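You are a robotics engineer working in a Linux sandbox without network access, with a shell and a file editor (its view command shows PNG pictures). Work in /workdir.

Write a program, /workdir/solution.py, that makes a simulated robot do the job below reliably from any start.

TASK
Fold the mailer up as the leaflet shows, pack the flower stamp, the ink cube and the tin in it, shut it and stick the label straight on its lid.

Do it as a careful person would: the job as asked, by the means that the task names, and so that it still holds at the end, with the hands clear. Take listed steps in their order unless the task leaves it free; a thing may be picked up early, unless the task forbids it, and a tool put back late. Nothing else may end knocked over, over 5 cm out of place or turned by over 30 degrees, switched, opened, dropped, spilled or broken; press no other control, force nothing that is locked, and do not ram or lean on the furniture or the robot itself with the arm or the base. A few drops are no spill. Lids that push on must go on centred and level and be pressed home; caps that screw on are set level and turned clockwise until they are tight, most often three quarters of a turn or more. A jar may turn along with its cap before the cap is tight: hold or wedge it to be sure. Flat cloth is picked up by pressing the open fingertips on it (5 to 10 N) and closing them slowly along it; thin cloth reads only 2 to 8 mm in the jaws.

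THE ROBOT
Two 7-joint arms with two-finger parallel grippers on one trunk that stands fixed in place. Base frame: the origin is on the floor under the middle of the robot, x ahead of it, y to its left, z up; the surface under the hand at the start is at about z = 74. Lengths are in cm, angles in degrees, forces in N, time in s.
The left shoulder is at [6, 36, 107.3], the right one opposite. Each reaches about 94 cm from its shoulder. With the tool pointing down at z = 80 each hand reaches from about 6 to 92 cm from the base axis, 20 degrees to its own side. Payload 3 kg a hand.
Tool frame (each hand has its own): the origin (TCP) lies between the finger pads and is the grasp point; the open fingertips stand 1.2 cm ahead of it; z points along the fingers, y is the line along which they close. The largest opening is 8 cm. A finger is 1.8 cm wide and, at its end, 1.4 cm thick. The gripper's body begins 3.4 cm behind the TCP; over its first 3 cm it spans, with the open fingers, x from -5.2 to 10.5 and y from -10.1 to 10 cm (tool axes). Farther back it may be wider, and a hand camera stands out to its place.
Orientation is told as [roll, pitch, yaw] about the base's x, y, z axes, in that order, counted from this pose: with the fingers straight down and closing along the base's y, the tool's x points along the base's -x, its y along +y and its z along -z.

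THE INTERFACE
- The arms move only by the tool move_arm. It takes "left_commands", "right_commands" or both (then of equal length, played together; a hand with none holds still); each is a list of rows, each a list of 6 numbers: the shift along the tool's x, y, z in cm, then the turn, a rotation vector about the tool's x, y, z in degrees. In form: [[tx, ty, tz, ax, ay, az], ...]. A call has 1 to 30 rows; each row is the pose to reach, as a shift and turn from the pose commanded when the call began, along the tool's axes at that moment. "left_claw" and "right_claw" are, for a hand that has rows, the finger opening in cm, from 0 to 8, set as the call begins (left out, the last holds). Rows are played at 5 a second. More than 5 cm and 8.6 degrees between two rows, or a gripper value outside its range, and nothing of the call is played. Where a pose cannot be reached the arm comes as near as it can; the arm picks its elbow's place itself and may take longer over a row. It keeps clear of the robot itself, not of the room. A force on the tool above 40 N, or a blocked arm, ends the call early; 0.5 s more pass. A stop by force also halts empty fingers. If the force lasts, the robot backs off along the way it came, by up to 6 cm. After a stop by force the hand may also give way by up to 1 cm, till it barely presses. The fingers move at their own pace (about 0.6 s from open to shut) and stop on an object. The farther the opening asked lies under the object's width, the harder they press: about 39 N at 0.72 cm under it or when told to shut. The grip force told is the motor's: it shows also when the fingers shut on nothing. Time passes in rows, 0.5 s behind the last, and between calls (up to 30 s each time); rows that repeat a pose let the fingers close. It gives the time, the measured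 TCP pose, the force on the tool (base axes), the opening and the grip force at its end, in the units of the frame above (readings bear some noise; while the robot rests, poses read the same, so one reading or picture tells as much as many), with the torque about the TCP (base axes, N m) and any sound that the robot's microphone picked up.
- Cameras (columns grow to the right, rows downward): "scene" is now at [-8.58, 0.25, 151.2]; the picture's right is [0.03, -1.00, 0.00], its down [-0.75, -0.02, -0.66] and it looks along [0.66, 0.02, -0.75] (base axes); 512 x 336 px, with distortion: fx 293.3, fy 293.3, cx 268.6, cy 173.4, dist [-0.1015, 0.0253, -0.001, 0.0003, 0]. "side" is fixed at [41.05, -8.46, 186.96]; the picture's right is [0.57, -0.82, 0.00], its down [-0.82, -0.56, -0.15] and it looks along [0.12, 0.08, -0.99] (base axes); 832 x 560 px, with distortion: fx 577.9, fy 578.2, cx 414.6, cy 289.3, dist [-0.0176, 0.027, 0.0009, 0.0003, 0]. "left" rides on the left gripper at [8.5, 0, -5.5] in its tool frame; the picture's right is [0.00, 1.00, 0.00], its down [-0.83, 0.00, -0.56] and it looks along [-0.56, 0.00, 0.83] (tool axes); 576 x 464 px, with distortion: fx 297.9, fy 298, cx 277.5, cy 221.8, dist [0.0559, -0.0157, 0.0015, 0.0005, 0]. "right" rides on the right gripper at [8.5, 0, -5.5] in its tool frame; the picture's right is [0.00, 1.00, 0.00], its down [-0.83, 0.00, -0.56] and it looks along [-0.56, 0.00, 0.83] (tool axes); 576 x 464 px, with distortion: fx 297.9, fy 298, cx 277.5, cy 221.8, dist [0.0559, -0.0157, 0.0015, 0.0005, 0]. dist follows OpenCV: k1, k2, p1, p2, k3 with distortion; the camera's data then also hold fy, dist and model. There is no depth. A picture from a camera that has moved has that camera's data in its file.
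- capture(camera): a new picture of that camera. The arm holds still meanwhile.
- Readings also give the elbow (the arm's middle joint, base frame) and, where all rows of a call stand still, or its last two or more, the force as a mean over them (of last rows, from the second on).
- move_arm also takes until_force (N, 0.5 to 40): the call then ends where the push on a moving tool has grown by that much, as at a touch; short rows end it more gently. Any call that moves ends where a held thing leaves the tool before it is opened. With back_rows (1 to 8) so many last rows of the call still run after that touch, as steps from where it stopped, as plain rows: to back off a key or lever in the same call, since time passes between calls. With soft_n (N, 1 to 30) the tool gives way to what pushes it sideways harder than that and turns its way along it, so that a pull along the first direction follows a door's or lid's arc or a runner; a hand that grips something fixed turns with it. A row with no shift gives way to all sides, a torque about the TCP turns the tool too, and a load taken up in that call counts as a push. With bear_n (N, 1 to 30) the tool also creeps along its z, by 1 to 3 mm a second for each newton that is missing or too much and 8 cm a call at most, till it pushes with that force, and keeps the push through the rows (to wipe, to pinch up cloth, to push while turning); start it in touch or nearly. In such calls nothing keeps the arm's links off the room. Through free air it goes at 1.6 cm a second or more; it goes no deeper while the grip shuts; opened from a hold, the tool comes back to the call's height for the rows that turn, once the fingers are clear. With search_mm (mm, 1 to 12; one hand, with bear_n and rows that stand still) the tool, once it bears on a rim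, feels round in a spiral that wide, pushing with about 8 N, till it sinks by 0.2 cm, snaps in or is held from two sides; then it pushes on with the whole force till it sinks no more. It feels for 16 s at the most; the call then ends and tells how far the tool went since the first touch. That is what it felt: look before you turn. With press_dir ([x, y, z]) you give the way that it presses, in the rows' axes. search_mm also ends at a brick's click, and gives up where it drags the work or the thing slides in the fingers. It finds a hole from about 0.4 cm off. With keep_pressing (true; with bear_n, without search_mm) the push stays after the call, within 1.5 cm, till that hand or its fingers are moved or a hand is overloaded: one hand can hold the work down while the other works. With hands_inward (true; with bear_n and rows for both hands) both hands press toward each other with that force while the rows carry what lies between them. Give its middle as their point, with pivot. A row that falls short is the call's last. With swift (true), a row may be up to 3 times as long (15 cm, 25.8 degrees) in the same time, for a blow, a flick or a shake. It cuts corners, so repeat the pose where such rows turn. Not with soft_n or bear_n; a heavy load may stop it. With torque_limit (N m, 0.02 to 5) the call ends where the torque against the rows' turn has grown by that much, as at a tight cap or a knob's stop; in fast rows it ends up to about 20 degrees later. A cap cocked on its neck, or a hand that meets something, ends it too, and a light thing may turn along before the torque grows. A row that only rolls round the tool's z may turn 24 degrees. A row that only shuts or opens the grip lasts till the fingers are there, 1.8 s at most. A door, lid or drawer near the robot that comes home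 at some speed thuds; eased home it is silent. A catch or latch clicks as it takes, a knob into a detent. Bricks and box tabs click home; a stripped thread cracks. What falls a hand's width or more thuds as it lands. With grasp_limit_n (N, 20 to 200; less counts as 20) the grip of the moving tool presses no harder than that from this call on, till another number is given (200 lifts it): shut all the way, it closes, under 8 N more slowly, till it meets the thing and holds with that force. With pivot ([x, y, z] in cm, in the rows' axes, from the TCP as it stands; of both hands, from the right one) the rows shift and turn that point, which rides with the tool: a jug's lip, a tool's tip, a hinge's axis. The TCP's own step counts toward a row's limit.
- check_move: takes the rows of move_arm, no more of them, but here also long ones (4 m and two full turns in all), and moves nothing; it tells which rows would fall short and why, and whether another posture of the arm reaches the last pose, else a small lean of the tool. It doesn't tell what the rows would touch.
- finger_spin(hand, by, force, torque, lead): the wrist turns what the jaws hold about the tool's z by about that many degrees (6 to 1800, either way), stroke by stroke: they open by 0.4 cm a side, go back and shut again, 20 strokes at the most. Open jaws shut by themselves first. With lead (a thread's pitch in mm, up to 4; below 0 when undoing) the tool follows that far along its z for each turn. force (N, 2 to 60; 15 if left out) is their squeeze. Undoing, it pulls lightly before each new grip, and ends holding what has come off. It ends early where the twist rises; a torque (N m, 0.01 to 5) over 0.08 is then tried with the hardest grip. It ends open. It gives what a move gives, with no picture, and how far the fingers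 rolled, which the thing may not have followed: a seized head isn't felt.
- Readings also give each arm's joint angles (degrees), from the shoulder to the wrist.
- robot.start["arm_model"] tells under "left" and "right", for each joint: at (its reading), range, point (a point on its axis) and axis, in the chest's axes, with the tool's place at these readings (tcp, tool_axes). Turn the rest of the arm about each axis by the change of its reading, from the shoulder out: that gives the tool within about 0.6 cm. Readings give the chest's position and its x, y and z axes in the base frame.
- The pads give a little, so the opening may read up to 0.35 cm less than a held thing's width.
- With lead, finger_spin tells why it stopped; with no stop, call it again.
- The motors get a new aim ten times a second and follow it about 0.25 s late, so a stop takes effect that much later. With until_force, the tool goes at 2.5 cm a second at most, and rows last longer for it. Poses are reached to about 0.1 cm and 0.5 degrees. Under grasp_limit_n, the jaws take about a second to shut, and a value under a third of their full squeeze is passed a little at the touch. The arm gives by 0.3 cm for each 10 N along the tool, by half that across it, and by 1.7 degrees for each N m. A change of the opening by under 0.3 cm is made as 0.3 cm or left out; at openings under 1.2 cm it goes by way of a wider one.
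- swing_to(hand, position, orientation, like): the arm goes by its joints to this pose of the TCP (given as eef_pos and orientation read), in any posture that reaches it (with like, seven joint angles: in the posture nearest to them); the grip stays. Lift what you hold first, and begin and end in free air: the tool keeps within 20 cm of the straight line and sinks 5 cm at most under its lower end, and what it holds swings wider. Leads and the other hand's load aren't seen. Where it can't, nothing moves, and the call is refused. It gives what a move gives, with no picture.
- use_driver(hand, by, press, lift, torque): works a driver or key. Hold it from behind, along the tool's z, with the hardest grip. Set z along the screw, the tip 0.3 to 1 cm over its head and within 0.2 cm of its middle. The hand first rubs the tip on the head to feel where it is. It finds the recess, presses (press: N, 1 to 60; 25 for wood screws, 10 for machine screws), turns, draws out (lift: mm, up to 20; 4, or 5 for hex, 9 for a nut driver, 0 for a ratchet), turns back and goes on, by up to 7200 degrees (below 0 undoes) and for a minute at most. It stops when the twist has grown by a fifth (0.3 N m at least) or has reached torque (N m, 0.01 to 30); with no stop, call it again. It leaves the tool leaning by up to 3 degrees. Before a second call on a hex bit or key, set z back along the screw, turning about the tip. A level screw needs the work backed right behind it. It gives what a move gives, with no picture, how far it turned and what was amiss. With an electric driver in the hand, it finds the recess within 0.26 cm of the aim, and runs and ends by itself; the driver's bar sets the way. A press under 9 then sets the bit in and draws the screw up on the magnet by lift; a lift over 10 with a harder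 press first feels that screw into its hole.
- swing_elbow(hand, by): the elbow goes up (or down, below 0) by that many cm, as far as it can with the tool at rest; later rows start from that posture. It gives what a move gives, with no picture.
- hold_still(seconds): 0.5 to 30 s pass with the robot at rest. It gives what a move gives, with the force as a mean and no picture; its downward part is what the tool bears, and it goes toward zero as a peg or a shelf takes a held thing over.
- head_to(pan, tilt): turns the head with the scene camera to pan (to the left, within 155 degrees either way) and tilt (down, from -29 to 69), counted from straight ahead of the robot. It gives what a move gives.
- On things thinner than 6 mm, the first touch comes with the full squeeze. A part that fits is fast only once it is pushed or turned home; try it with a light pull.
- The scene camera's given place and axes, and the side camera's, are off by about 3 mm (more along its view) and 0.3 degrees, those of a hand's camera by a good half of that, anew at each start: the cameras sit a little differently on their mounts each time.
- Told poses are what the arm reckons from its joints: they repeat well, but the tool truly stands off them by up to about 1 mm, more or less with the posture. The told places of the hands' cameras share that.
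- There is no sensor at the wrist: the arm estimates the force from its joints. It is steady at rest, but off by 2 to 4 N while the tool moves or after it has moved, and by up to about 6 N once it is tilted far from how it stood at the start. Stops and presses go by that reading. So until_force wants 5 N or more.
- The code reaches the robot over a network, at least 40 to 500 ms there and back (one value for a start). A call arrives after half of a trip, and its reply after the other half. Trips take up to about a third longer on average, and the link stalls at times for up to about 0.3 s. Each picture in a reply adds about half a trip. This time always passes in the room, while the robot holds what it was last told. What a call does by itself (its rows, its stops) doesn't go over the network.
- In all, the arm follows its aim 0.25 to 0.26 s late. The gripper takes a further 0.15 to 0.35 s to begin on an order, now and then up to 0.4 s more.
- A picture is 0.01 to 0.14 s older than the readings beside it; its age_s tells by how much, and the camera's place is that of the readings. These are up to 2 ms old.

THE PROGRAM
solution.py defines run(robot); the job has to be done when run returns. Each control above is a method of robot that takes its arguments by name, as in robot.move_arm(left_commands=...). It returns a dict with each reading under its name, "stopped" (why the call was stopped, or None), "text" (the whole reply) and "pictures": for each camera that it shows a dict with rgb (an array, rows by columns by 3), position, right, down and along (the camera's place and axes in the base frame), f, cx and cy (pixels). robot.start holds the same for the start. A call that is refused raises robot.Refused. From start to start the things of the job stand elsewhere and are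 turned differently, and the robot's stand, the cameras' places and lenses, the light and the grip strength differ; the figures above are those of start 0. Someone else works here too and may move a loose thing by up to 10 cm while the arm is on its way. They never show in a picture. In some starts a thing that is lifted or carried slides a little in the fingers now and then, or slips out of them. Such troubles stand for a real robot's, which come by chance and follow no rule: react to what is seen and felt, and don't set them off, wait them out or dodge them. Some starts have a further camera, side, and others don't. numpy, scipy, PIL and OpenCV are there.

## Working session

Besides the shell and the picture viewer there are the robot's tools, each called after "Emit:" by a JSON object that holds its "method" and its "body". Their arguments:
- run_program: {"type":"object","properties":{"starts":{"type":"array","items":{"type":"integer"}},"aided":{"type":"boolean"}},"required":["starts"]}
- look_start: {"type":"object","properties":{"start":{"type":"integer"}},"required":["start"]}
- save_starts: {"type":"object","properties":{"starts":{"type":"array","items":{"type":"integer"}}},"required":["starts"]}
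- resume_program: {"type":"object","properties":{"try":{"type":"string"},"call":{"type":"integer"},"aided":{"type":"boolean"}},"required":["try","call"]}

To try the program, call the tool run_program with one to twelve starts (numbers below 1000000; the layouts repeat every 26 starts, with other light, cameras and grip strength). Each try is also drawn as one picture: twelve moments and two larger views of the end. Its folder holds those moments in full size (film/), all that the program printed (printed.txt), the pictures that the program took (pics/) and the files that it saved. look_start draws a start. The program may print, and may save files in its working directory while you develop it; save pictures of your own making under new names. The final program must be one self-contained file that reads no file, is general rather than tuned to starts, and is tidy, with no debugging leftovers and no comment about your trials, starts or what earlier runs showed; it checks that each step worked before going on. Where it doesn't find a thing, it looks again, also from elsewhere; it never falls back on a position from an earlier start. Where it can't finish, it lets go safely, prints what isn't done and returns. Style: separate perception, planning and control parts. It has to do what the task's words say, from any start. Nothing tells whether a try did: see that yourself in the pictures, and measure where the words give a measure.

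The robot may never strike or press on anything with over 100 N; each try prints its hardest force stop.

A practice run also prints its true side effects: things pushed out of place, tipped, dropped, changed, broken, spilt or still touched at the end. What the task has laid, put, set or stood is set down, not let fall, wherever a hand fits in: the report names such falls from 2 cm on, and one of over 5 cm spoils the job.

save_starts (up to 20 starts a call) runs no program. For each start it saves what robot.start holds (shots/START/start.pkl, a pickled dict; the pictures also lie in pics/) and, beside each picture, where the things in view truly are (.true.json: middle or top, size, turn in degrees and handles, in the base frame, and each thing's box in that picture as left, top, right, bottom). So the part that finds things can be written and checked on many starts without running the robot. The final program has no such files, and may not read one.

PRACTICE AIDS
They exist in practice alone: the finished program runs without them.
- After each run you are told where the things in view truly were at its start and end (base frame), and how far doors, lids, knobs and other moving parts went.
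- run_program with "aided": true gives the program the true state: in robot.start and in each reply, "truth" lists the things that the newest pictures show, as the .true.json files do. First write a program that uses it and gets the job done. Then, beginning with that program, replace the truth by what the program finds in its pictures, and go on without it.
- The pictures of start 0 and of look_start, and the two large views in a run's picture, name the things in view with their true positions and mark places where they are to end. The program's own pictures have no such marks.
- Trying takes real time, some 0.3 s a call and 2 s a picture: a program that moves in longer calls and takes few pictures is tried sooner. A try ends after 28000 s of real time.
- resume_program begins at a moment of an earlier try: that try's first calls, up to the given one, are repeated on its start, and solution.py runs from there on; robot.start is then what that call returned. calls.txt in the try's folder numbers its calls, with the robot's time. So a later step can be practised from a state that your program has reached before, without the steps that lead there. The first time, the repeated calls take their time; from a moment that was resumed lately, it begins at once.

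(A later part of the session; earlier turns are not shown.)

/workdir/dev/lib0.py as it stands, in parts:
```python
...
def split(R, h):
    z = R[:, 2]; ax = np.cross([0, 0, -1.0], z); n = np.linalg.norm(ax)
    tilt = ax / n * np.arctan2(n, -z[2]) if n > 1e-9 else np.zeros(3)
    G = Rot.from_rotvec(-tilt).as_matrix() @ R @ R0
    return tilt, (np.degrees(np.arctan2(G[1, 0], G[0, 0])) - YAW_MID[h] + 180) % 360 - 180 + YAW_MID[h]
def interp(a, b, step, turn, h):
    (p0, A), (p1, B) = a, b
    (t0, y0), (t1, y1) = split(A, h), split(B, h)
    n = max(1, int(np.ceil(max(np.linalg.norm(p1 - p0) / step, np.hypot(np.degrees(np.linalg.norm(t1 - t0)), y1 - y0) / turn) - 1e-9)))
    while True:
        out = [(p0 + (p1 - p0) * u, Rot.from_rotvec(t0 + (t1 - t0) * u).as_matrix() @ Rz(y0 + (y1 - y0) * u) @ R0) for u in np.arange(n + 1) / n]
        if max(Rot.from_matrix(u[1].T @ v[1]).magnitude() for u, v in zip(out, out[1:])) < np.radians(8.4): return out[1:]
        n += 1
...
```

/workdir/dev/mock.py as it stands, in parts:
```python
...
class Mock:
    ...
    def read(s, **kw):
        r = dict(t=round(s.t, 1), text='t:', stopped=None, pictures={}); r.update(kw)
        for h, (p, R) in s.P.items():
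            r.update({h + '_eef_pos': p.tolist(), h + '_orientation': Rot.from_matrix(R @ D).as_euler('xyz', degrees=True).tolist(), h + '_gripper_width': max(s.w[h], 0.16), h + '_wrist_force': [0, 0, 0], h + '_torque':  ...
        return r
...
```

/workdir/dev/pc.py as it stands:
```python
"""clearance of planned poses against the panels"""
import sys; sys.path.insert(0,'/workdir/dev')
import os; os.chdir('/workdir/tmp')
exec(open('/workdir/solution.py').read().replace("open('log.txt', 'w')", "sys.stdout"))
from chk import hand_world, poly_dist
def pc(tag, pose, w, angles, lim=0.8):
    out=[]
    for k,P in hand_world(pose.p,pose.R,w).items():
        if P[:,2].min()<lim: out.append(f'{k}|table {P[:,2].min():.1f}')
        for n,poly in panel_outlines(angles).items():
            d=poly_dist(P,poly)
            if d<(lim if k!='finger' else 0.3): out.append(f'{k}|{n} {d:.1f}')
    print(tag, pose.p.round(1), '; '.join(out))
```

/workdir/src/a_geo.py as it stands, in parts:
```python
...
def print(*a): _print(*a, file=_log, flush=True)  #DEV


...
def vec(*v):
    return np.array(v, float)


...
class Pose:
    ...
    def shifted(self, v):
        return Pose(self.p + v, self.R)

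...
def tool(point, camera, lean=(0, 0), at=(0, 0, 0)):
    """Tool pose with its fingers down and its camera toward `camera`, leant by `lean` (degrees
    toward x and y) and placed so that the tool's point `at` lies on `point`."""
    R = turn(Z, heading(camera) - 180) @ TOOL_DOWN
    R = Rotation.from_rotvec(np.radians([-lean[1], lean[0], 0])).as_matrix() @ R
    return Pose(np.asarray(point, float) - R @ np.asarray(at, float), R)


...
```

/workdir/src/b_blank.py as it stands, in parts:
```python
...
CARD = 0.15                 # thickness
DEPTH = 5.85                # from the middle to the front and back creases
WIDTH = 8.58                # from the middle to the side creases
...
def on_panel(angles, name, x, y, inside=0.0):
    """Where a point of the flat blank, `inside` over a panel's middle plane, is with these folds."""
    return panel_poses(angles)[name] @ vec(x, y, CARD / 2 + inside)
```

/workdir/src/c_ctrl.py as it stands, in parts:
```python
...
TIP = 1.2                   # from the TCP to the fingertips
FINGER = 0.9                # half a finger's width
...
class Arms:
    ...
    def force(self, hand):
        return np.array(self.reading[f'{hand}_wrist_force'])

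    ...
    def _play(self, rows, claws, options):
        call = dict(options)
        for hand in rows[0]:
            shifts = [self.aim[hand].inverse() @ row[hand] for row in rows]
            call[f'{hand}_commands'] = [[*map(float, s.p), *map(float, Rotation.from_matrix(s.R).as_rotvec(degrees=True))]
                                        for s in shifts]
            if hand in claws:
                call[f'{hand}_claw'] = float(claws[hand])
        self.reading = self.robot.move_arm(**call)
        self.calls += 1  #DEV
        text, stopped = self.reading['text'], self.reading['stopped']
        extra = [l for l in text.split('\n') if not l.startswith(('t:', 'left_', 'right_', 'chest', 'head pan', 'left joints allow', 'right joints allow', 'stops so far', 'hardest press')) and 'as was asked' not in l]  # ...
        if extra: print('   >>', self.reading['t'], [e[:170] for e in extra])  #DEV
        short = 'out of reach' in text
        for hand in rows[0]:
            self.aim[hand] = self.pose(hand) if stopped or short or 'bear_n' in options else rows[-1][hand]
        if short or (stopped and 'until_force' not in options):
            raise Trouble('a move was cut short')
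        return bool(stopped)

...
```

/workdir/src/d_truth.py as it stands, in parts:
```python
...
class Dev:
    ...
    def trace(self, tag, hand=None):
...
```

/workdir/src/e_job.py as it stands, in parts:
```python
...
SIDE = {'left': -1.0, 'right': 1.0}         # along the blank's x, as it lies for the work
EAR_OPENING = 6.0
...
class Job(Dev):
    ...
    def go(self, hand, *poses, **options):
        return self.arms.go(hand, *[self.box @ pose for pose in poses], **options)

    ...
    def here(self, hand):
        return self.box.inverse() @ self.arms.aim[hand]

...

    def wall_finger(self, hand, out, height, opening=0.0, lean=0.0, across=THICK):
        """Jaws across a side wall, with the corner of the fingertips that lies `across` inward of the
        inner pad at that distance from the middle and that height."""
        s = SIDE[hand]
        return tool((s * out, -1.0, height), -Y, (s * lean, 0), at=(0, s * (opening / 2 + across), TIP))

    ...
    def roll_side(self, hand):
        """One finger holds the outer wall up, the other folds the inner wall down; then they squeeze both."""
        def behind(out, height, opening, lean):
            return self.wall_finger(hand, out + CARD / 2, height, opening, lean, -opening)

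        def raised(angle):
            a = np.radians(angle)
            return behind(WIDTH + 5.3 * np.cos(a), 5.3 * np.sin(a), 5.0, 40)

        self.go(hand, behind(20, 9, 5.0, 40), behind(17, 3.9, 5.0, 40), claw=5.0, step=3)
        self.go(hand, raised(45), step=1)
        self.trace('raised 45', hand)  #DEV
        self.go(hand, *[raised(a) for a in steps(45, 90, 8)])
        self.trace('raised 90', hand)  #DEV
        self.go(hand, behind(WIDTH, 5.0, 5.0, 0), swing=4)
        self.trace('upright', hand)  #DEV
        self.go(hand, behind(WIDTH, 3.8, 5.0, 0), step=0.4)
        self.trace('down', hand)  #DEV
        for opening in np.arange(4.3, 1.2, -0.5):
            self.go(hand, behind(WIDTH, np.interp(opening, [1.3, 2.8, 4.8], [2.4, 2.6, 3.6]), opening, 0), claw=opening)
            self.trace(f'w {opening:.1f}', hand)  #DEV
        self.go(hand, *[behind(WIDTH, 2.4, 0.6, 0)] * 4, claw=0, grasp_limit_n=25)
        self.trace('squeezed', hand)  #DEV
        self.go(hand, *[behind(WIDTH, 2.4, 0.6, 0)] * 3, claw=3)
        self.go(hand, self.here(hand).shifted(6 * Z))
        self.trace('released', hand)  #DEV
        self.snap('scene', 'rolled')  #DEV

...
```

Emit:
{"method": "resume_program", "body": {"try": "runs/032_start25", "call": 69, "aided": true}}

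```text
start 25: the program ran to its end; ended at 249 s after 33 calls; force stops 0; side effects: kit box right inner is still touched; kit box left inner is still touched; kit box does not stay where it was left; picture: runs/037_start25/film.png
truly, at the start (base frame, cm): mailer middle [50.1, -3.6, 74.1], turned -84.0 degrees; flower stamp middle [59.6, 36.7, 75.8], turned -58.0 degrees; mailer inside top [50.5, -3.5, 74.2], turned -84.0 degrees; ink cube middle [52.3, 32.8, 75.8], turned -68.0 degrees; tin middle [44.9, 29.0, 75.7], turned -62.0 degrees; label middle [55.3, -38.5, 81.5], turned -76.0 degrees; mailer right back ear middle [60.1, -13.5, 74.1], turned to 0.0 degrees (shut 90.0, open 0.0); mailer right lid wing middle [69.0, -11.6, 74.1], turned to 0.0 degrees (shut 90.0, open 0.0); label feeder middle [59.5, -37.5, 77.7], turned -76.0 degrees; mailer right inner wall middle [52.1, -21.8, 74.1], turned to 0.0 degrees (shut 90.0, open 0.0); mailer right wall top middle [51.8, -18.5, 74.1], turned to 0.0 degrees (shut 90.0, open 0.0); mailer right outer wall middle [51.4, -15.2, 74.1], turned to -0.0 degrees (shut 90.0, open 0.0); mailer back wall middle [59.0, -2.6, 74.1], turned to -0.0 degrees (shut 90.0, open 0.0); mailer lid middle [67.8, -1.6, 74.1], turned to -0.0 degrees (shut 90.0, open 0.0); project board middle [52.3, 32.8, 74.4], turned -62.0 degrees; mailer left inner wall middle [48.1, 14.6, 74.1], turned to 0.0 degrees (shut 90.0, open 0.0)
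truly, at the end (base frame, cm): mailer middle [51.6, -3.6, 74.3], turned -88.0 degrees; flower stamp middle [59.6, 36.7, 75.8], turned -58.0 degrees; mailer inside top [52.0, -3.6, 74.4], turned -88.0 degrees; ink cube middle [52.3, 32.8, 75.8], turned -68.0 degrees; tin middle [44.9, 29.0, 75.7], turned -62.0 degrees; label middle [55.3, -38.5, 81.5], turned -76.0 degrees; mailer right inner wall middle [52.1, -21.9, 74.1], turned to 0.9 degrees (shut 90.0, open 0.0); mailer left inner wall middle [51.4, 4.6, 81.4], turned to 75.3 degrees (shut 90.0, open 0.0); mailer right wall top middle [52.0, -18.7, 74.1], turned to -0.9 degrees (shut 90.0, open 0.0); mailer left wall top middle [51.3, 7.5, 80.3], turned to 22.3 degrees (shut 90.0, open 0.0); mailer left front ear middle [47.6, 4.5, 77.7], turned to 89.6 degrees (shut 90.0, open 0.0); mailer right outer wall middle [51.9, -15.3, 74.1], turned to 1.1 degrees (shut 90.0, open 0.0); mailer left outer wall middle [51.3, 6.2, 77.3], turned to 64.4 degrees (shut 90.0, open 0.0); mailer left back ear middle [55.3, 4.9, 77.8], turned to 87.2 degrees (shut 90.0, open 0.0); mailer right front ear middle [45.6, -14.8, 77.0], turned to -0.9 degrees (shut 90.0, open 0.0); mailer left lid wing middle [59.5, 6.4, 86.3], turned to 0.6 degrees (shut 90.0, open 0.0)
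truly, parts that move: mailer right back ear turns from 90 (shut) to 0 (open) degrees: 0 at the start, -0.9 to 0 on the way, -0.9 at the end; mailer right lid wing turns from 90 (shut) to 0 (open) degrees: 0 at the start, 0 to 0 on the way, 0 at the end; mailer right inner wall turns from 90 (shut) to 0 (open) degrees: 0 at the start, 0 to 1 on the way, 0.9 at the end; mailer right wall top turns from 90 (shut) to 0 (open) degrees: 0 at the start, -0.9 to 0 on the way, -0.9 at the end; mailer right outer wall turns from 90 (shut) to 0 (open) degrees: -0 at the start, -1 to 1.1 on the way, 1.1 at the end; mailer back wall turns from 90 (shut) to 0 (open) degrees: -0 at the start, -0 to -0 on the way, -0 at the end; mailer lid turns from 90 (shut) to 0 (open) degrees: -0 at the start, -0 to -0 on the way, -0 at the end; mailer left inner wall turns from 90 (shut) to 0 (open) degrees: 0 at the start, 0 to 122.6 on the way, 75.3 at the end
```

```bash
cd /workdir && ./L 1 190 | sed 's/ q=.*//' | tail -n +13
```

```text
224 free: f~76 b~73 (51.6,-3.7,0.1 -88 0) Lo=45 Li=57 Lfe=90 | l p=[-17.47  -1.07  13.3 ] F=[ 2.2 -0.9  0.6] w=4.81
== +roll_side('left') call 17
228 raised 45: f~76 b~73 (51.6,-3.7,0.1 -88 0) Lo=72 Lt=4 Li=93 Lfe=90 Lbe=87 | l p=[-11.23  -1.11   6.23] F=[-0.8 -1.2  1.4] w=5.12
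230 raised 90: (51.6,-3.7,0.1 -88 0) F=78 Lo=90 Li=68 Lfe=90 Lbe=90 | l p=[-7.51 -1.05  7.79] F=[-1.4 -1.6  0. ] w=5.12
232 upright: (51.6,-3.7,0.1 -88 0) F=78 Lo=90 Lt=6 Li=105 Lfe=91 Lbe=90 | l p=[-6.17 -1.03  6.14] F=[-1.2 -0.6  0.9] w=5.12
234 down: (51.6,-3.7,0.1 -88 0) F=78 Lo=91 Lt=9 Li=109 Lfe=91 Lbe=91 | l p=[-6.13 -1.02  5.31] F=[-1.1 -0.6  8.2] w=5.12
235 w 4.3: (51.6,-3.7,0.1 -88 0) F=78 Lo=90 Lt=12 Li=111 Lfe=90 Lbe=90 | l p=[-6.39 -0.99  5.04] F=[-2.  -3.3 13.5] w=4.63
236 w 3.8: (51.6,-3.7,0.1 -88 0) F=78 Lo=90 Lt=14 Li=113 Lfe=91 Lbe=90 | l p=[-6.64 -0.97  4.98] F=[-2.5 -2.5 16.5] w=4.09
238 w 3.3: (51.6,-3.7,0.1 -88 0) F=78 Lo=90 Lt=17 Li=114 Lfe=91 Lbe=90 | l p=[-6.86 -0.94  4.95] F=[-2.7 -3.6 20.5] w=3.63
239 w 2.8: (51.6,-3.7,0.1 -88 0) F=78 Lo=90 Lt=23 Li=114 Lfe=91 Lbe=90 | l p=[-7.17 -0.93  4.86] F=[-2.3 -4.9 23.2] w=3.08
241 w 2.3: (51.6,-3.7,0.1 -88 0) F=78 Lo=90 Lt=27 Li=116 Lfe=91 Lbe=90 | l p=[-7.41 -0.92  4.81] F=[-1.6 -5.  24.9] w=2.61
242 w 1.8: (51.6,-3.7,0.1 -88 0) F=78 Lo=90 Lt=31 Li=118 Lfe=90 Lbe=90 | l p=[-7.57 -0.9   4.7 ] F=[ 1.  -3.4 24.1] w=2.28
243 w 1.3: (51.6,-3.7,0.1 -88 0) F=79 Lo=90 Lt=37 Li=122 Lfe=90 Lbe=90 | l p=[-7.85 -0.88  4.49] F=[-1.2 -4.6 21.7] w=1.69
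245 squeezed: (51.6,-3.7,0.1 -88 0) F=80 Lo=90 Lt=45 Li=122 Lfe=90 Lbe=90 | l p=[-8.11 -0.88  4.31] F=[ 2.9 -0.1 15.2] w=1.24
249 released: f~79 (51.6,-3.6,0.3 -88 1) Lo=64 Lt=22 Li=75 Lfe=90 Lbe=87 | l p=[-8.38 -1.09  9.55] F=[ 0.6  1.7 -1.1] w=3.02
== end call 33
```

```bash
cd /workdir && python3 - <<'EOF'
s=open('src/e_job.py').read()
a=s.index("    def wall_finger(self")
new='''    def right_back_wall(self, hand):
        """Creasing an ear leaves its wall leaning out. Pushes the back wall upright by the lid's wing."""
        s = SIDE[hand]

        def behind(angle):
            point = on_panel({'back': angle}, f'{hand} wing', s * 11.6, 19.0, -CARD / 2)
            return tool(point, s * X, (s * 30, 0), at=(0, s * 4.0, TIP))

        start = behind(62)
        self.go(hand, start.shifted(vec(s * 5, -3, 2)), start.shifted(s * 4 * X), start, claw=8)
        self.go(hand, *[behind(a) for a in (80, 94, 94, 94, 80)], step=1.2)
        self.trace('back righted', hand)  #DEV
        self.go(hand, behind(80).shifted(s * 5 * X))

    def right_front_wall(self, hand):
        s = SIDE[hand]

        def behind(ahead, height=4.2):
            return tool((s * 7.0, -DEPTH + ahead, height), -Y, at=(-FINGER, -s * EAR_OPENING / 2, TIP))

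        self.go(hand, behind(-3.5, 9), behind(-3.5), claw=EAR_OPENING)
        self.go(hand, behind(0.1), behind(0.1), behind(0.1), behind(-1.5), step=1.2)
        self.go(hand, behind(-1.5, 10))
        self.trace('front righted', hand)  #DEV

'''
s=s[:a]+new+s[a:]
open('src/e_job.py','w').write(s)
EOF
./build "right_back_wall('left')" "right_front_wall('left')" "lift_flap('left')" "+raise_side('left')" "+roll_side('left')"
cat > tmp/t1.py <<'EOF'
exec(open('/workdir/dev/pc.py').read())
for hand in ('left','right'):
  s=SIDE[hand]
  for B,a in ((72,62),(80,80),(92,94)):
    point = on_panel({'back': a}, f'{hand} wing', s * 11.6, 19.0, -CARD / 2)
    p=tool(point, s * X, (s * 30, 0), at=(0, s * 4.0, TIP))
    print(point, (p@vec(0,4,1.2)), (p@vec(0,-4,1.2)))
    pc(f'{B}', p,8,{'front':85,'back':B,hand+' back ear':88},1.5)
  p=tool((s * 7.0, -DEPTH, 4.2), -Y, at=(-FINGER, -s * EAR_OPENING / 2, TIP)); pc('front',p,6,{'front':88,'back':83},1.5)
EOF
python3 tmp/t1.py
```

```text
[-11.6   12.09  11.65] [-11.6   20.09  11.65] [-11.6   12.09  11.65]
72 [-12.2  16.1  12.7] finger|left wing -0.1; body|left wing 1.2
[-11.6    8.21  13.01] [-11.6   16.21  13.01] [-11.6    8.21  13.01]
80 [-12.2  12.2  14.1] finger|left wing -0.1
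[-11.6    5.01  13.2 ] [-11.6   13.01  13.2 ] [-11.6    5.01  13.2 ]
92 [-12.2   9.   14.2] finger|left wing 0.2
front [-4.  -6.7  5.4] finger|front -0.1; finger|left front ear -0.1
[11.6  12.09 11.65] [11.6  12.09 11.65] [11.6  20.09 11.65]
72 [12.2 16.1 12.7] finger|right wing -0.1; body|right wing 1.2
[11.6   8.21 13.01] [11.6   8.21 13.01] [11.6  16.21 13.01]
80 [12.2 12.2 14.1] finger|right wing -0.1
[11.6   5.01 13.2 ] [11.6   5.01 13.2 ] [11.6  13.01 13.2 ]
92 [12.2  9.  14.2] finger|right wing 0.2
front [ 4.  -6.8  5.4] finger|front -0.1; finger|right front ear -0.1
```

```bash
cd /workdir && sed -i 's/(s \* 30, 0), at=(0, s \* 4.0, TIP))/(s * 35, 0), at=(0, -s * 4.0, TIP))/; s/s \* 11.6, 19.0, -CARD/s * 11.8, 19.5, -CARD/' src/e_job.py tmp/t1.py && ./build "right_back_wall('left')" "right_front_wall('left')" "lift_flap('left')" "+raise_side('left')" "+roll_side('left')" && python3 tmp/t1.py
```

```text
[-11.8   12.32  12.09] [-11.8   12.32  12.09] [-11.8    4.32  12.09]
72 [-12.5   8.3  13.1] 
[-11.8    8.29  13.5 ] [-11.8    8.29  13.5 ] [-11.8    0.29  13.5 ]
80 [-12.5   4.3  14.5] finger|left wing -0.1
[-11.8    4.97  13.7 ] [-11.8    4.97  13.7 ] [-11.8   -3.03  13.7 ]
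92 [-12.5   1.   14.7] finger|left wing -0.0
front [-4.  -6.7  5.4] finger|front -0.1; finger|left front ear -0.1
[11.8  12.32 12.09] [11.8   4.32 12.09] [11.8  12.32 12.09]
72 [12.5  8.3 13.1] 
[11.8   8.29 13.5 ] [11.8   0.29 13.5 ] [11.8   8.29 13.5 ]
80 [12.5  4.3 14.5] finger|right wing -0.1
[11.8   4.97 13.7 ] [11.8  -3.03 13.7 ] [11.8   4.97 13.7 ]
92 [12.5  1.  14.7] finger|right wing -0.0
front [ 4.  -6.8  5.4] finger|front -0.1; finger|right front ear -0.1
```

Emit:
{"method": "resume_program", "body": {"try": "runs/032_start25", "call": 69, "aided": true}}

```text
start 25: the program ran to its end; ended at 264 s after 39 calls; force stops 0; side effects: kit box right inner is still touched; picture: runs/038_start25/film.png
truly, at the start (base frame, cm): mailer middle [50.1, -3.6, 74.1], turned -84.0 degrees; flower stamp middle [59.6, 36.7, 75.8], turned -58.0 degrees; mailer inside top [50.5, -3.5, 74.2], turned -84.0 degrees; ink cube middle [52.3, 32.8, 75.8], turned -68.0 degrees; tin middle [44.9, 29.0, 75.7], turned -62.0 degrees; label middle [55.3, -38.5, 81.5], turned -76.0 degrees; mailer right back ear middle [60.1, -13.5, 74.1], turned to 0.0 degrees (shut 90.0, open 0.0); mailer right lid wing middle [69.0, -11.6, 74.1], turned to 0.0 degrees (shut 90.0, open 0.0); label feeder middle [59.5, -37.5, 77.7], turned -76.0 degrees; mailer right inner wall middle [52.1, -21.8, 74.1], turned to 0.0 degrees (shut 90.0, open 0.0); mailer right wall top middle [51.8, -18.5, 74.1], turned to 0.0 degrees (shut 90.0, open 0.0); mailer right outer wall middle [51.4, -15.2, 74.1], turned to -0.0 degrees (shut 90.0, open 0.0); mailer back wall middle [59.0, -2.6, 74.1], turned to -0.0 degrees (shut 90.0, open 0.0); mailer lid middle [67.8, -1.6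, 74.1], turned to -0.0 degrees (shut 90.0, open 0.0); project board middle [52.3, 32.8, 74.4], turned -62.0 degrees; mailer left inner wall middle [48.1, 14.6, 74.1], turned to 0.0 degrees (shut 90.0, open 0.0)
truly, at the end (base frame, cm): mailer middle [51.7, -3.7, 74.1], turned -89.0 degrees; flower stamp middle [59.6, 36.7, 75.8], turned -58.0 degrees; mailer inside top [52.1, -3.7, 74.2], turned -89.0 degrees; ink cube middle [52.3, 32.8, 75.8], turned -68.0 degrees; tin middle [44.9, 29.0, 75.7], turned -62.0 degrees; label middle [55.3, -38.5, 81.5], turned -76.0 degrees; mailer right inner wall middle [52.1, -22.0, 74.1], turned to 0.9 degrees (shut 90.0, open 0.0); mailer left inner wall middle [51.4, 6.2, 80.9], turned to 75.2 degrees (shut 90.0, open 0.0); mailer right wall top middle [52.1, -18.7, 74.1], turned to -0.8 degrees (shut 90.0, open 0.0); mailer left wall top middle [51.4, 8.8, 79.2], turned to 23.9 degrees (shut 90.0, open 0.0); mailer right outer wall middle [52.0, -15.4, 74.1], turned to -0.1 degrees (shut 90.0, open 0.0); mailer left front ear middle [48.0, 4.6, 77.2], turned to 89.5 degrees (shut 90.0, open 0.0); mailer left outer wall middle [51.4, 6.8, 76.5], turned to 51.4 degrees (shut 90.0, open 0.0); mailer left back ear middle [55.1, 4.9, 77.3], turned to 87.3 degrees (shut 90.0, open 0.0); mailer left lid wing middle [58.5, 6.6, 86.1], turned to 1.4 degrees (shut 90.0, open 0.0); mailer right front ear middle [45.9, -14.8, 77.0], turned to -0.9 degrees (shut 90.0, open 0.0)
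truly, parts that move: mailer right back ear turns from 90 (shut) to 0 (open) degrees: 0 at the start, -0.9 to 0 on the way, -0.9 at the end; mailer right lid wing turns from 90 (shut) to 0 (open) degrees: 0 at the start, 0 to 0.1 on the way, 0.1 at the end; mailer right inner wall turns from 90 (shut) to 0 (open) degrees: 0 at the start, 0 to 1.4 on the way, 0.9 at the end; mailer right wall top turns from 90 (shut) to 0 (open) degrees: 0 at the start, -0.9 to 0.6 on the way, -0.8 at the end; mailer right outer wall turns from 90 (shut) to 0 (open) degrees: -0 at the start, -2.3 to 0.6 on the way, -0.1 at the end; mailer back wall turns from 90 (shut) to 0 (open) degrees: -0 at the start, -0 to -0 on the way, -0 at the end; mailer lid turns from 90 (shut) to 0 (open) degrees: -0 at the start, -0 to 1.4 on the way, 1.4 at the end; mailer left inner wall turns from 90 (shut) to 0 (open) degrees: 0 at the start, 0 to 130.7 on the way, 75.2 at the end
```

```bash
cd /workdir && ./L 1 190 | sed 's/ q=.*//'
```

```text
/workdir/runs/038_start25 04:47:34
== right_back_wall('left') call 0
192 back righted: f~79 b~81 (51.6,-3.7,0.1 -89 0) Lfe=90 Lbe=87 | l p=[-12.52   4.43  14.49] F=[ 0.4 -1.3  0.2] w=8.0
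== right_front_wall('left') call 3
200 front righted: b~83 (51.7,-3.7,0.1 -89 0) F=87 Lfe=90 Lbe=87 | l p=[-4.05 -8.11 11.24] F=[ 1.4 -0.2 -0.7] w=6.0
== lift_flap('left') call 6
209 edge 21.29 floor 0.07: f~87 b~83 (51.7,-3.7,0.1 -89 0) Lfe=90 | l p=[-22.69  -0.9    1.28] F=[-1.  -1.7  0.5] w=0.0
212 40: f~89 b~81 (51.6,-3.7,0.1 -89 0) Lt=21 Li=17 Lfe=90 Lbe=87 | l p=[-21.3   -1.01   5.16] F=[-3.5 -1.5 -0.2] w=0.0
218 over: f~89 b~81 (51.6,-3.7,0.1 -89 0) Lt=33 Li=98 Lfe=90 Lbe=87 | l p=[-13.42  -0.99   5.23] F=[-1.7  0.5  1.6] w=0.0
219 inner up: f~89 b~81 (51.6,-3.7,0.1 -89 0) Lt=15 Li=52 Lfe=90 | l p=[-18.46  -1.01   9.71] F=[-1.   0.4 -1.2] w=0.0
== +raise_side('left') call 14
228 pinched: f~87 b~83 (51.7,-3.7,0.1 -89 0) Lt=16 Li=74 Lfe=90 Lbe=87 | l p=[-15.27  -0.98   5.54] F=[-1.9  2.4  2.4] w=0.18
230 30: f~87 (51.7,-3.7,0.2 -89 1) Lo=22 Lt=18 Li=58 Lfe=90 Lbe=87 | l p=[-13.86  -0.97   8.26] F=[-4.  -0.8 -1.3] w=0.18
232 60: f~87 (51.7,-3.7,0.1 -89 0) Lo=55 Lt=14 Li=39 Lfe=90 Lbe=87 | l p=[-10.64  -0.91  10.68] F=[-4.4 -2.   2.7] w=0.18
236 88: f~87 (51.7,-3.7,0.1 -89 0) Lo=85 Lt=10 Li=21 Lfe=90 Lbe=89 | l p=[-6.73 -0.88 11.5 ] F=[-3.  -0.   7.2] w=0.18
238 opened: f~87 b~83 (51.7,-3.7,0.1 -89 0) Lt=14 Li=44 Lfe=90 Lbe=87 | l p=[-6.68 -0.85 11.53] F=[-0.9 -0.6  0.4] w=4.84
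240 free: f~87 b~83 (51.7,-3.7,0.1 -89 0) Lo=44 Lt=14 Li=44 Lfe=90 | l p=[-17.48  -0.95  13.38] F=[ 1.6 -0.3  1.4] w=4.84
== +roll_side('left') call 23
243 raised 45: f~87 (51.7,-3.7,0.1 -89 0) Lo=71 Lt=23 Li=74 Lfe=90 Lbe=87 | l p=[-11.33  -1.01   6.27] F=[-0.5  0.7  1.3] w=4.84
245 raised 90: f~87 (51.7,-3.7,0.1 -89 0) Lo=90 Lt=16 Li=50 Lfe=90 Lbe=90 | l p=[-7.58 -0.96  7.81] F=[-2.7 -1.   0.5] w=4.85
248 upright: (51.7,-3.7,0.1 -89 0) F=87 Lo=90 Lt=26 Li=84 Lfe=93 Lbe=92 | l p=[-6.2  -0.93  6.29] F=[-3.2 -0.   1.5] w=4.86
249 down: (51.7,-3.7,0.1 -89 0) F=87 Lo=90 Lt=29 Li=94 Lfe=90 Lbe=90 | l p=[-6.24 -0.94  5.02] F=[ 0.4 -0.5  1.6] w=4.85
251 w 4.3: (51.7,-3.7,0.1 -89 0) F=86 Lo=90 Lt=30 Li=103 Lfe=92 Lbe=91 | l p=[-6.63 -0.91  4.61] F=[-1.2  0.5  0.7] w=3.98
252 w 3.8: (51.7,-3.7,0.1 -89 0) F=86 Lo=90 Lt=29 Li=107 Lfe=90 Lbe=90 | l p=[-6.81 -0.92  4.38] F=[ 0.4 -0.8  0.5] w=3.8
253 w 3.3: (51.7,-3.7,0.1 -89 0) F=86 Lo=91 Lt=29 Li=115 Lfe=95 Lbe=92 | l p=[-7.04 -0.97  4.12] F=[-3.1  0.1  3. ] w=3.14
255 w 2.8: (51.7,-3.7,0.1 -89 0) F=86 Lo=90 Lt=29 Li=122 Lfe=92 Lbe=91 | l p=[-7.31 -0.96  3.91] F=[-3.  -0.9  3.2] w=2.68
256 w 2.3: (51.7,-3.7,0.1 -89 0) F=86 Lo=90 Lt=29 Li=128 Lfe=90 Lbe=90 | l p=[-7.55 -0.95  3.79] F=[ 0.1 -1.3  1.3] w=2.2
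257 w 1.8: (51.7,-3.7,0.1 -89 0) F=86 Lo=90 Lt=33 Li=131 Lfe=90 Lbe=90 | l p=[-7.81 -0.93  3.76] F=[0.1 1.  2.2] w=1.64
259 w 1.3: (51.7,-3.7,0.1 -89 0) F=86 Lo=90 Lt=42 Li=129 Lfe=90 Lbe=90 | l p=[-8.04 -0.98  3.65] F=[ 1.2 -1.   0.4] w=1.18
261 squeezed: (51.7,-3.7,0.2 -89 0) F=86 Lo=90 Lt=53 Li=127 Lfe=90 Lbe=90 Ro=-2 | l p=[-8.35 -0.91  3.67] F=[1.9 1.  0.5] w=0.58
264 released: f~87 (51.7,-3.7,0.1 -89 0) Lo=51 Lt=24 Li=75 Lfe=90 Lbe=87 | l p=[-8.33 -1.    9.67] F=[ 0.1 -1.1  0. ] w=2.98
== end call 39
```

```bash
cd /workdir && python3 - <<'EOF'
s=open('src/e_job.py').read()
a=s.index("        for opening in np.arange(4.3, 1.2, -0.5):"); b=s.index("        self.go(hand, self.here(hand).shifted(6 * Z))\n        self.trace('released'")
new='''        for opening in (4.0, 3.2, 2.4, 1.6, 0.8):
            self.go(hand, behind(WIDTH, np.interp(opening, [1.3, 2.8, 4.8], [2.4, 2.6, 3.6]), opening, 0), claw=opening)
            self.trace(f'w {opening:.1f}', hand)  #DEV
        for z in (2.0, 1.8, 1.6, 1.4, 1.2, 1.0):
            self.go(hand, behind(WIDTH, z, 0.8, 0), step=0.05)
            self.trace(f'z {z:.1f}', hand)  #DEV
            if self.arms.force(hand)[2] > 24: break
        self.go(hand, *[self.here(hand)] * 3, claw=0, grasp_limit_n=20)
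        self.trace('squeezed', hand)  #DEV
        self.go(hand, *[behind(WIDTH, 2.4, 0.6, 0)] * 3, claw=3)
'''
s=s[:a]+new+s[b:]
open('src/e_job.py','w').write(s)
EOF
./build "right_back_wall('left')" "right_front_wall('left')" "lift_flap('left')" "+raise_side('left')" "+roll_side('left')"
```

```text
(no output)
```

Emit:
{"method": "resume_program", "body": {"try": "runs/032_start25", "call": 69, "aided": true}}

```text
start 25: the program ran to its end; ended at 269 s after 43 calls; force stops 0; side effects: kit box right inner is still touched; picture: runs/039_start25/film.png
truly, at the start (base frame, cm): mailer middle [50.1, -3.6, 74.1], turned -84.0 degrees; flower stamp middle [59.6, 36.7, 75.8], turned -58.0 degrees; mailer inside top [50.5, -3.5, 74.2], turned -84.0 degrees; ink cube middle [52.3, 32.8, 75.8], turned -68.0 degrees; tin middle [44.9, 29.0, 75.7], turned -62.0 degrees; label middle [55.3, -38.5, 81.5], turned -76.0 degrees; mailer right back ear middle [60.1, -13.5, 74.1], turned to 0.0 degrees (shut 90.0, open 0.0); mailer right lid wing middle [69.0, -11.6, 74.1], turned to 0.0 degrees (shut 90.0, open 0.0); label feeder middle [59.5, -37.5, 77.7], turned -76.0 degrees; mailer right inner wall middle [52.1, -21.8, 74.1], turned to 0.0 degrees (shut 90.0, open 0.0); mailer right wall top middle [51.8, -18.5, 74.1], turned to 0.0 degrees (shut 90.0, open 0.0); mailer right outer wall middle [51.4, -15.2, 74.1], turned to -0.0 degrees (shut 90.0, open 0.0); mailer back wall middle [59.0, -2.6, 74.1], turned to -0.0 degrees (shut 90.0, open 0.0); mailer lid middle [67.8, -1.6, 74.1], turned to -0.0 degrees (shut 90.0, open 0.0); project board middle [52.3, 32.8, 74.4], turned -62.0 degrees; mailer left inner wall middle [48.1,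 14.6, 74.1], turned to 0.0 degrees (shut 90.0, open 0.0)
truly, at the end (base frame, cm): mailer middle [51.7, -3.7, 74.1], turned -89.0 degrees; flower stamp middle [59.6, 36.7, 75.8], turned -58.0 degrees; mailer inside top [52.1, -3.6, 74.2], turned -89.0 degrees; ink cube middle [52.3, 32.8, 75.8], turned -68.0 degrees; tin middle [44.9, 29.0, 75.7], turned -62.0 degrees; label middle [55.3, -38.5, 81.5], turned -76.0 degrees; mailer right inner wall middle [52.1, -22.0, 74.1], turned to 0.9 degrees (shut 90.0, open 0.0); mailer right wall top middle [52.1, -18.7, 74.1], turned to -0.6 degrees (shut 90.0, open 0.0); mailer left wall top middle [51.6, 4.7, 80.3], turned to 81.4 degrees (shut 90.0, open 0.0); mailer left inner wall middle [51.6, 4.4, 77.3], turned to 97.9 degrees (shut 90.0, open 0.0); mailer right outer wall middle [52.0, -15.4, 74.1], turned to -0.3 degrees (shut 90.0, open 0.0); mailer left outer wall middle [51.6, 4.9, 77.2], turned to 89.6 degrees (shut 90.0, open 0.0); mailer left front ear middle [48.1, 4.6, 77.2], turned to 89.5 degrees (shut 90.0, open 0.0); mailer left back ear middle [55.0, 4.8, 77.2], turned to 89.5 degrees (shut 90.0, open 0.0); mailer left lid wing middle [58.1, 6.6, 86.2], turned to 1.4 degrees (shut 90.0, open 0.0); mailer right front ear middle [45.9, -14.7, 77.1], turned to -0.9 degrees (shut 90.0, open 0.0)
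truly, parts that move: mailer right back ear turns from 90 (shut) to 0 (open) degrees: 0 at the start, -0.9 to 0 on the way, -0.9 at the end; mailer right lid wing turns from 90 (shut) to 0 (open) degrees: 0 at the start, 0 to 0.1 on the way, 0.1 at the end; mailer right inner wall turns from 90 (shut) to 0 (open) degrees: 0 at the start, 0 to 1.1 on the way, 0.9 at the end; mailer right wall top turns from 90 (shut) to 0 (open) degrees: 0 at the start, -0.9 to 0.6 on the way, -0.6 at the end; mailer right outer wall turns from 90 (shut) to 0 (open) degrees: -0 at the start, -0.7 to 1.8 on the way, -0.3 at the end; mailer back wall turns from 90 (shut) to 0 (open) degrees: -0 at the start, -0 to -0 on the way, -0 at the end; mailer lid turns from 90 (shut) to 0 (open) degrees: -0 at the start, -0 to 1.4 on the way, 1.4 at the end; mailer left inner wall turns from 90 (shut) to 0 (open) degrees: 0 at the start, 0 to 102.2 on the way, 97.9 at the end
```

```bash
cd /workdir && ./L 1 190 | sed 's/ q=.*//' | tail -n +18
```

```text
== +roll_side('left') call 23
243 raised 45: f~87 b~81 (51.7,-3.7,0.1 -89 0) Lo=68 Lt=73 Li=19 Lfe=90 Lbe=87 | l p=[-11.28  -0.99   6.27] F=[-0.8 -1.2  1.6] w=4.84
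245 raised 90: f~87 (51.7,-3.7,0.1 -89 0) Lo=89 Lt=52 Li=15 Lfe=90 Lbe=89 | l p=[-7.6  -0.89  7.87] F=[-1.8 -0.6  0.2] w=4.85
247 upright: (51.7,-3.7,0.1 -89 0) F=87 Lo=90 Lt=84 Li=23 Lfe=90 Lbe=91 | l p=[-6.17 -0.92  6.3 ] F=[-1.1 -1.2  2.5] w=4.85
249 down: (51.7,-3.7,0.1 -89 0) F=87 Lo=90 Lt=90 Li=30 Lfe=90 Lbe=91 | l p=[-6.17 -0.94  5.13] F=[-0.7  0.7  3. ] w=4.85
250 w 4.0: (51.7,-3.7,0.1 -89 0) F=87 Lo=89 Lt=94 Li=38 Lfe=90 Lbe=89 | l p=[-6.68 -0.97  4.49] F=[1.9 0.4 2. ] w=4.06
252 w 3.2: (51.7,-3.7,0.1 -89 0) F=87 Lo=89 Lt=97 Li=47 Lfe=90 Lbe=89 | l p=[-7.07 -0.91  4.06] F=[ 1.7 -0.   1.9] w=3.16
253 w 2.4: (51.7,-3.7,0.1 -89 0) F=87 Lo=90 Lt=102 Li=53 Lfe=91 Lbe=90 | l p=[-7.44 -0.95  3.84] F=[1.9 0.2 1.1] w=2.38
254 w 1.6: (51.7,-3.7,0.1 -89 0) F=87 Lo=89 Lt=100 Li=64 Lfe=90 Lbe=90 | l p=[-7.82 -0.95  3.71] F=[ 3.6 -2.   1.6] w=1.66
256 w 0.8: (51.7,-3.7,0.1 -89 0) F=87 Lo=90 Lt=75 Li=102 Lfe=90 Lbe=90 | l p=[-8.21 -0.98  3.87] F=[ 3.  -1.6  3.3] w=0.85
258 z 2.0: (51.7,-3.7,0.1 -89 0) F=87 Lo=90 Lt=75 Li=102 Lfe=90 Lbe=90 | l p=[-8.21 -0.93  3.6 ] F=[ 1.9 -1.6  6.7] w=0.86
259 z 1.8: (51.7,-3.7,0.1 -89 0) F=87 Lo=90 Lt=75 Li=102 Lfe=90 Lbe=90 | l p=[-8.19 -0.9   3.4 ] F=[ 1.8 -1.6  7.5] w=0.88
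261 z 1.6: (51.7,-3.7,0.1 -89 0) F=87 Lo=90 Lt=75 Li=102 Lfe=90 Lbe=90 | l p=[-8.17 -0.88  3.2 ] F=[ 1.5 -1.6  7.8] w=0.88
262 z 1.4: (51.7,-3.7,0.1 -89 0) F=87 Lo=90 Lt=75 Li=102 Lfe=90 Lbe=90 | l p=[-8.19 -0.87  3.05] F=[ 0.7 -2.5 10. ] w=0.88
264 z 1.2: (51.7,-3.7,0.1 -89 0) F=87 Lo=90 Lt=75 Li=102 Lfe=90 Lbe=90 | l p=[-8.19 -0.87  3.05] F=[-0.4 -3.9 13.5] w=0.87
265 z 1.0: (51.7,-3.7,0.1 -89 0) F=87 Lo=90 Lt=75 Li=102 Lfe=90 Lbe=90 | l p=[-8.19 -0.86  3.04] F=[-0.8 -2.8 17.5] w=0.87
267 squeezed: (51.7,-3.7,0.1 -89 0) F=87 Lo=90 Lt=80 Li=101 Lfe=90 Lbe=90 | l p=[-8.29 -0.85  2.99] F=[-3.3 -3.1 17.6] w=0.63
269 released: f~87 (51.7,-3.7,0.1 -89 0) Lo=90 Lt=81 Li=98 Lfe=90 Lbe=90 | l p=[-8.39 -0.96  9.64] F=[ 0.7  0.6 -0.9] w=3.02
== end call 43
```

```bash
cd /workdir && ls runs/039_start25 runs/039_start25/pics; cat runs/039_start25/printed.txt | tail; ./L 1 190 | sed 's/ q=.*//' | sed -n 6,17p; python3 -c "
import pickle
d=pickle.load(open('runs/039_start25/rolled.pkl','rb'))
print(d['read'].keys()); print(d['read']['text'])"
```

```text
runs/039_start25:
calls.txt
film
film.png
log.txt
pics
printed.txt
rolled.pkl
solution.py

runs/039_start25/pics:
155_scene.json
155_scene.png
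== lift_flap('left') call 6
209 edge 21.38 floor 0.08: f~87 b~83 (51.7,-3.7,0.1 -89 0) Lfe=90 | l p=[-22.78  -0.92   1.27] F=[ 0.3 -1.2  0. ] w=0.0
212 40: f~87 b~83 (51.7,-3.7,0.1 -89 0) Lt=19 Li=16 Lfe=90 Lbe=87 | l p=[-21.28  -1.01   5.13] F=[-3.9 -1.5 -0.3] w=0.0
218 over: f~87 b~83 (51.7,-3.7,0.1 -89 0) Lt=95 Li=32 Lfe=90 Lbe=87 | l p=[-13.47  -1.     5.26] F=[-1.9  0.2  2.2] w=0.0
219 inner up: f~87 b~83 (51.7,-3.7,0.1 -89 0) Lt=51 Li=15 Lfe=90 | l p=[-18.46  -0.97   9.68] F=[-0.2  0.6 -1. ] w=0.0
== +raise_side('left') call 14
227 pinched: f~87 b~81 (51.7,-3.7,0.1 -89 0) Lt=58 Li=30 Lfe=90 Lbe=87 | l p=[-15.12  -0.96   5.67] F=[ 0.8 -0.4  2.5] w=0.18
229 30: f~86 b~79 (51.7,-3.7,0.8 -89 3) Lo=10 Lt=66 Li=18 Lfe=90 Lbe=87 Ro=2 | l p=[-13.85  -0.95   8.32] F=[-3.5 -2.8 -0.7] w=0.18
231 60: f~87 (51.7,-3.7,0.2 -89 0) Lo=53 Lt=44 Li=10 Lfe=90 Lbe=87 | l p=[-10.58  -0.91  10.65] F=[-1.6 -0.6  0.5] w=0.18
236 88: f~87 (51.7,-3.7,0.1 -89 0) Lo=83 Lt=30 Li=3 Lfe=90 Lbe=88 | l p=[-6.8  -0.93 11.33] F=[-3.9  1.4  3.6] w=0.18
237 opened: f~87 (51.7,-3.7,0.1 -89 0) Lo=43 Lt=50 Li=13 Lfe=90 Lbe=87 | l p=[-6.76 -0.94 11.28] F=[-1.6 -0.2  1.1] w=4.84
239 free: f~87 b~81 (51.7,-3.7,0.1 -89 0) Lo=43 Lt=50 Li=13 Lfe=90 | l p=[-17.51  -1.    13.34] F=[ 1.4 -1.4  0.2] w=4.84
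dict_keys(['stopped', 'text', 't', 'left_eef_pos', 'left_orientation', 'left_wrist_force', 'left_torque', 'left_gripper_width', 'left_finger_force', 'left_joint angles', 'left_elbow', 'right_eef_pos', 'right_orientation', 'right_wrist_force', 'right_still pressing with', 'right_torque', 'right_gripper_width', 'right_finger_force', 'right_joint angles', 'right_elbow', "left joints allow a turn about the tool's z of", 'chest position', 'chest axes', 'head pan, tilt'])
t: 269.1
left_eef_pos: [50.59, 4.8, 83.69]
left_orientation: [-0.3, 0.2, 1.1]
left_wrist_force: [0.6, -0.7, -0.9]
left_torque: [0.05, 0.03, 0.01]
left_gripper_width: 3.02
left_finger_force: 0.0
left_joint angles: [59.6, 24.0, -23.5, 127.8, 18.8, 31.4, 22.9]
left_elbow: [18.8, 20.58, 133.12]
right_eef_pos: [51.4, -21.59, 75.55]
right_orientation: [-0.2, -11.5, 91.9]
right_wrist_force: [-2.9, 0.6, 25.7]
right_still pressing with: 27
right_torque: [-0.23, 0.31, 0.07]
right_gripper_width: 5.54
right_finger_force: 0.6
right_joint angles: [-8.2, 29.6, 21.8, 140.6, 4.9, 9.7, -85.9]
right_elbow: [28.49, -36.11, 131.01]
left joints allow a turn about the tool's z of: [280.0, -120.0]
chest position: [-0.04, 0.03, 107.3]
chest axes: [[1.0, 0.0, 0.0005], [0.0, 1.0, -0.0002], [-0.0005, 0.0002, 1.0]]
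head pan, tilt: [-2.5, 51.2]
```

View /workdir/runs/039_start25/film.png

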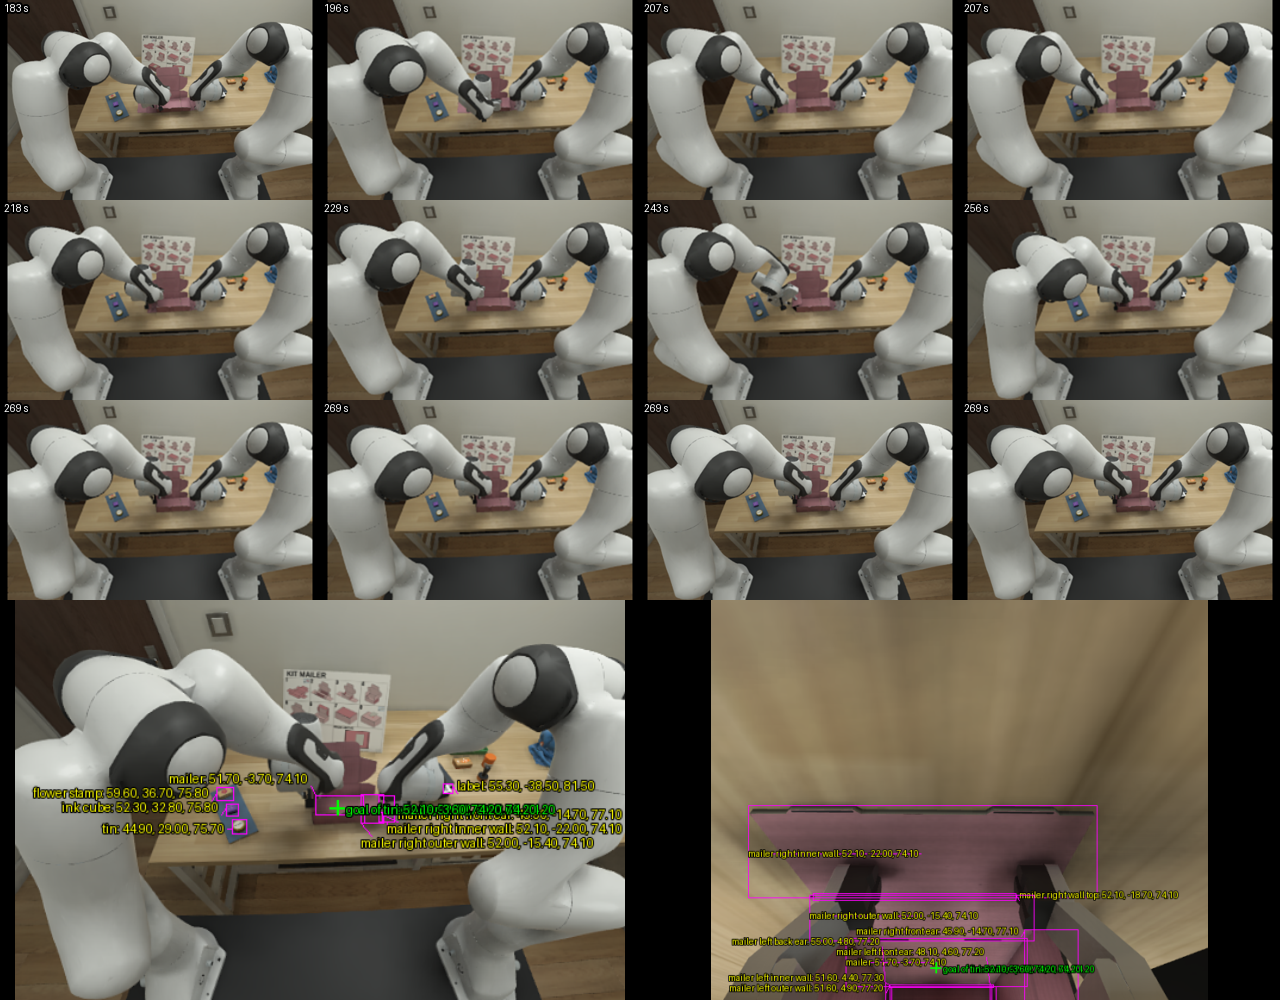

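```bash
cd /workdir && grep -il "click\|sound\|heard" runs/*/log.txt runs/*/printed.txt 2>/dev/null | head; grep -ih "click\|sound\|heard" runs/*/log.txt runs/*/printed.txt 2>/dev/null | cut -c1-200 | head -5
python3 - <<'EOF'
s=open('src/c_ctrl.py').read()
s=s.replace("""        if extra: print(""","""        extra += [l for l in text.split('\\n') if l not in extra and any(w in l.lower() for w in ('click', 'sound', 'hear', 'thud'))]  #DEV
        if extra: print(""")
open('src/c_ctrl.py','w').write(s)
s=open('src/e_job.py').read()
a=s.index("        for z in (2.0, 1.8, 1.6, 1.4, 1.2, 1.0):"); b=s.index("        self.go(hand, *[behind(WIDTH, 2.4, 0.6, 0)] * 3, claw=3)")
new='''        self.go(hand, behind(WIDTH, 1.2, 0.8, 0), step=0.1)
        self.trace('pressed', hand)  #DEV
        self.go(hand, *[behind(WIDTH, 1.2, 0.6, 0)] * 3, claw=0, grasp_limit_n=20)
        self.trace('squeezed', hand)  #DEV
        self.go(hand, *[behind(WIDTH, 1.2, 0.6, 0)] * 3, claw=0, grasp_limit_n=200)
        self.trace('squeezed hard', hand)  #DEV
        self.go(hand, behind(WIDTH, 0.7, 0.6, 0), step=0.1)
        self.trace('pressed hard', hand)  #DEV
'''
s=s[:a]+new+s[b:]
open('src/e_job.py','w').write(s)
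EOF
./build "right_back_wall('left')" "right_front_wall('left')" "lift_flap('left')" "+raise_side('left')" "+roll_side('left')"
```

```text
(no output)
```

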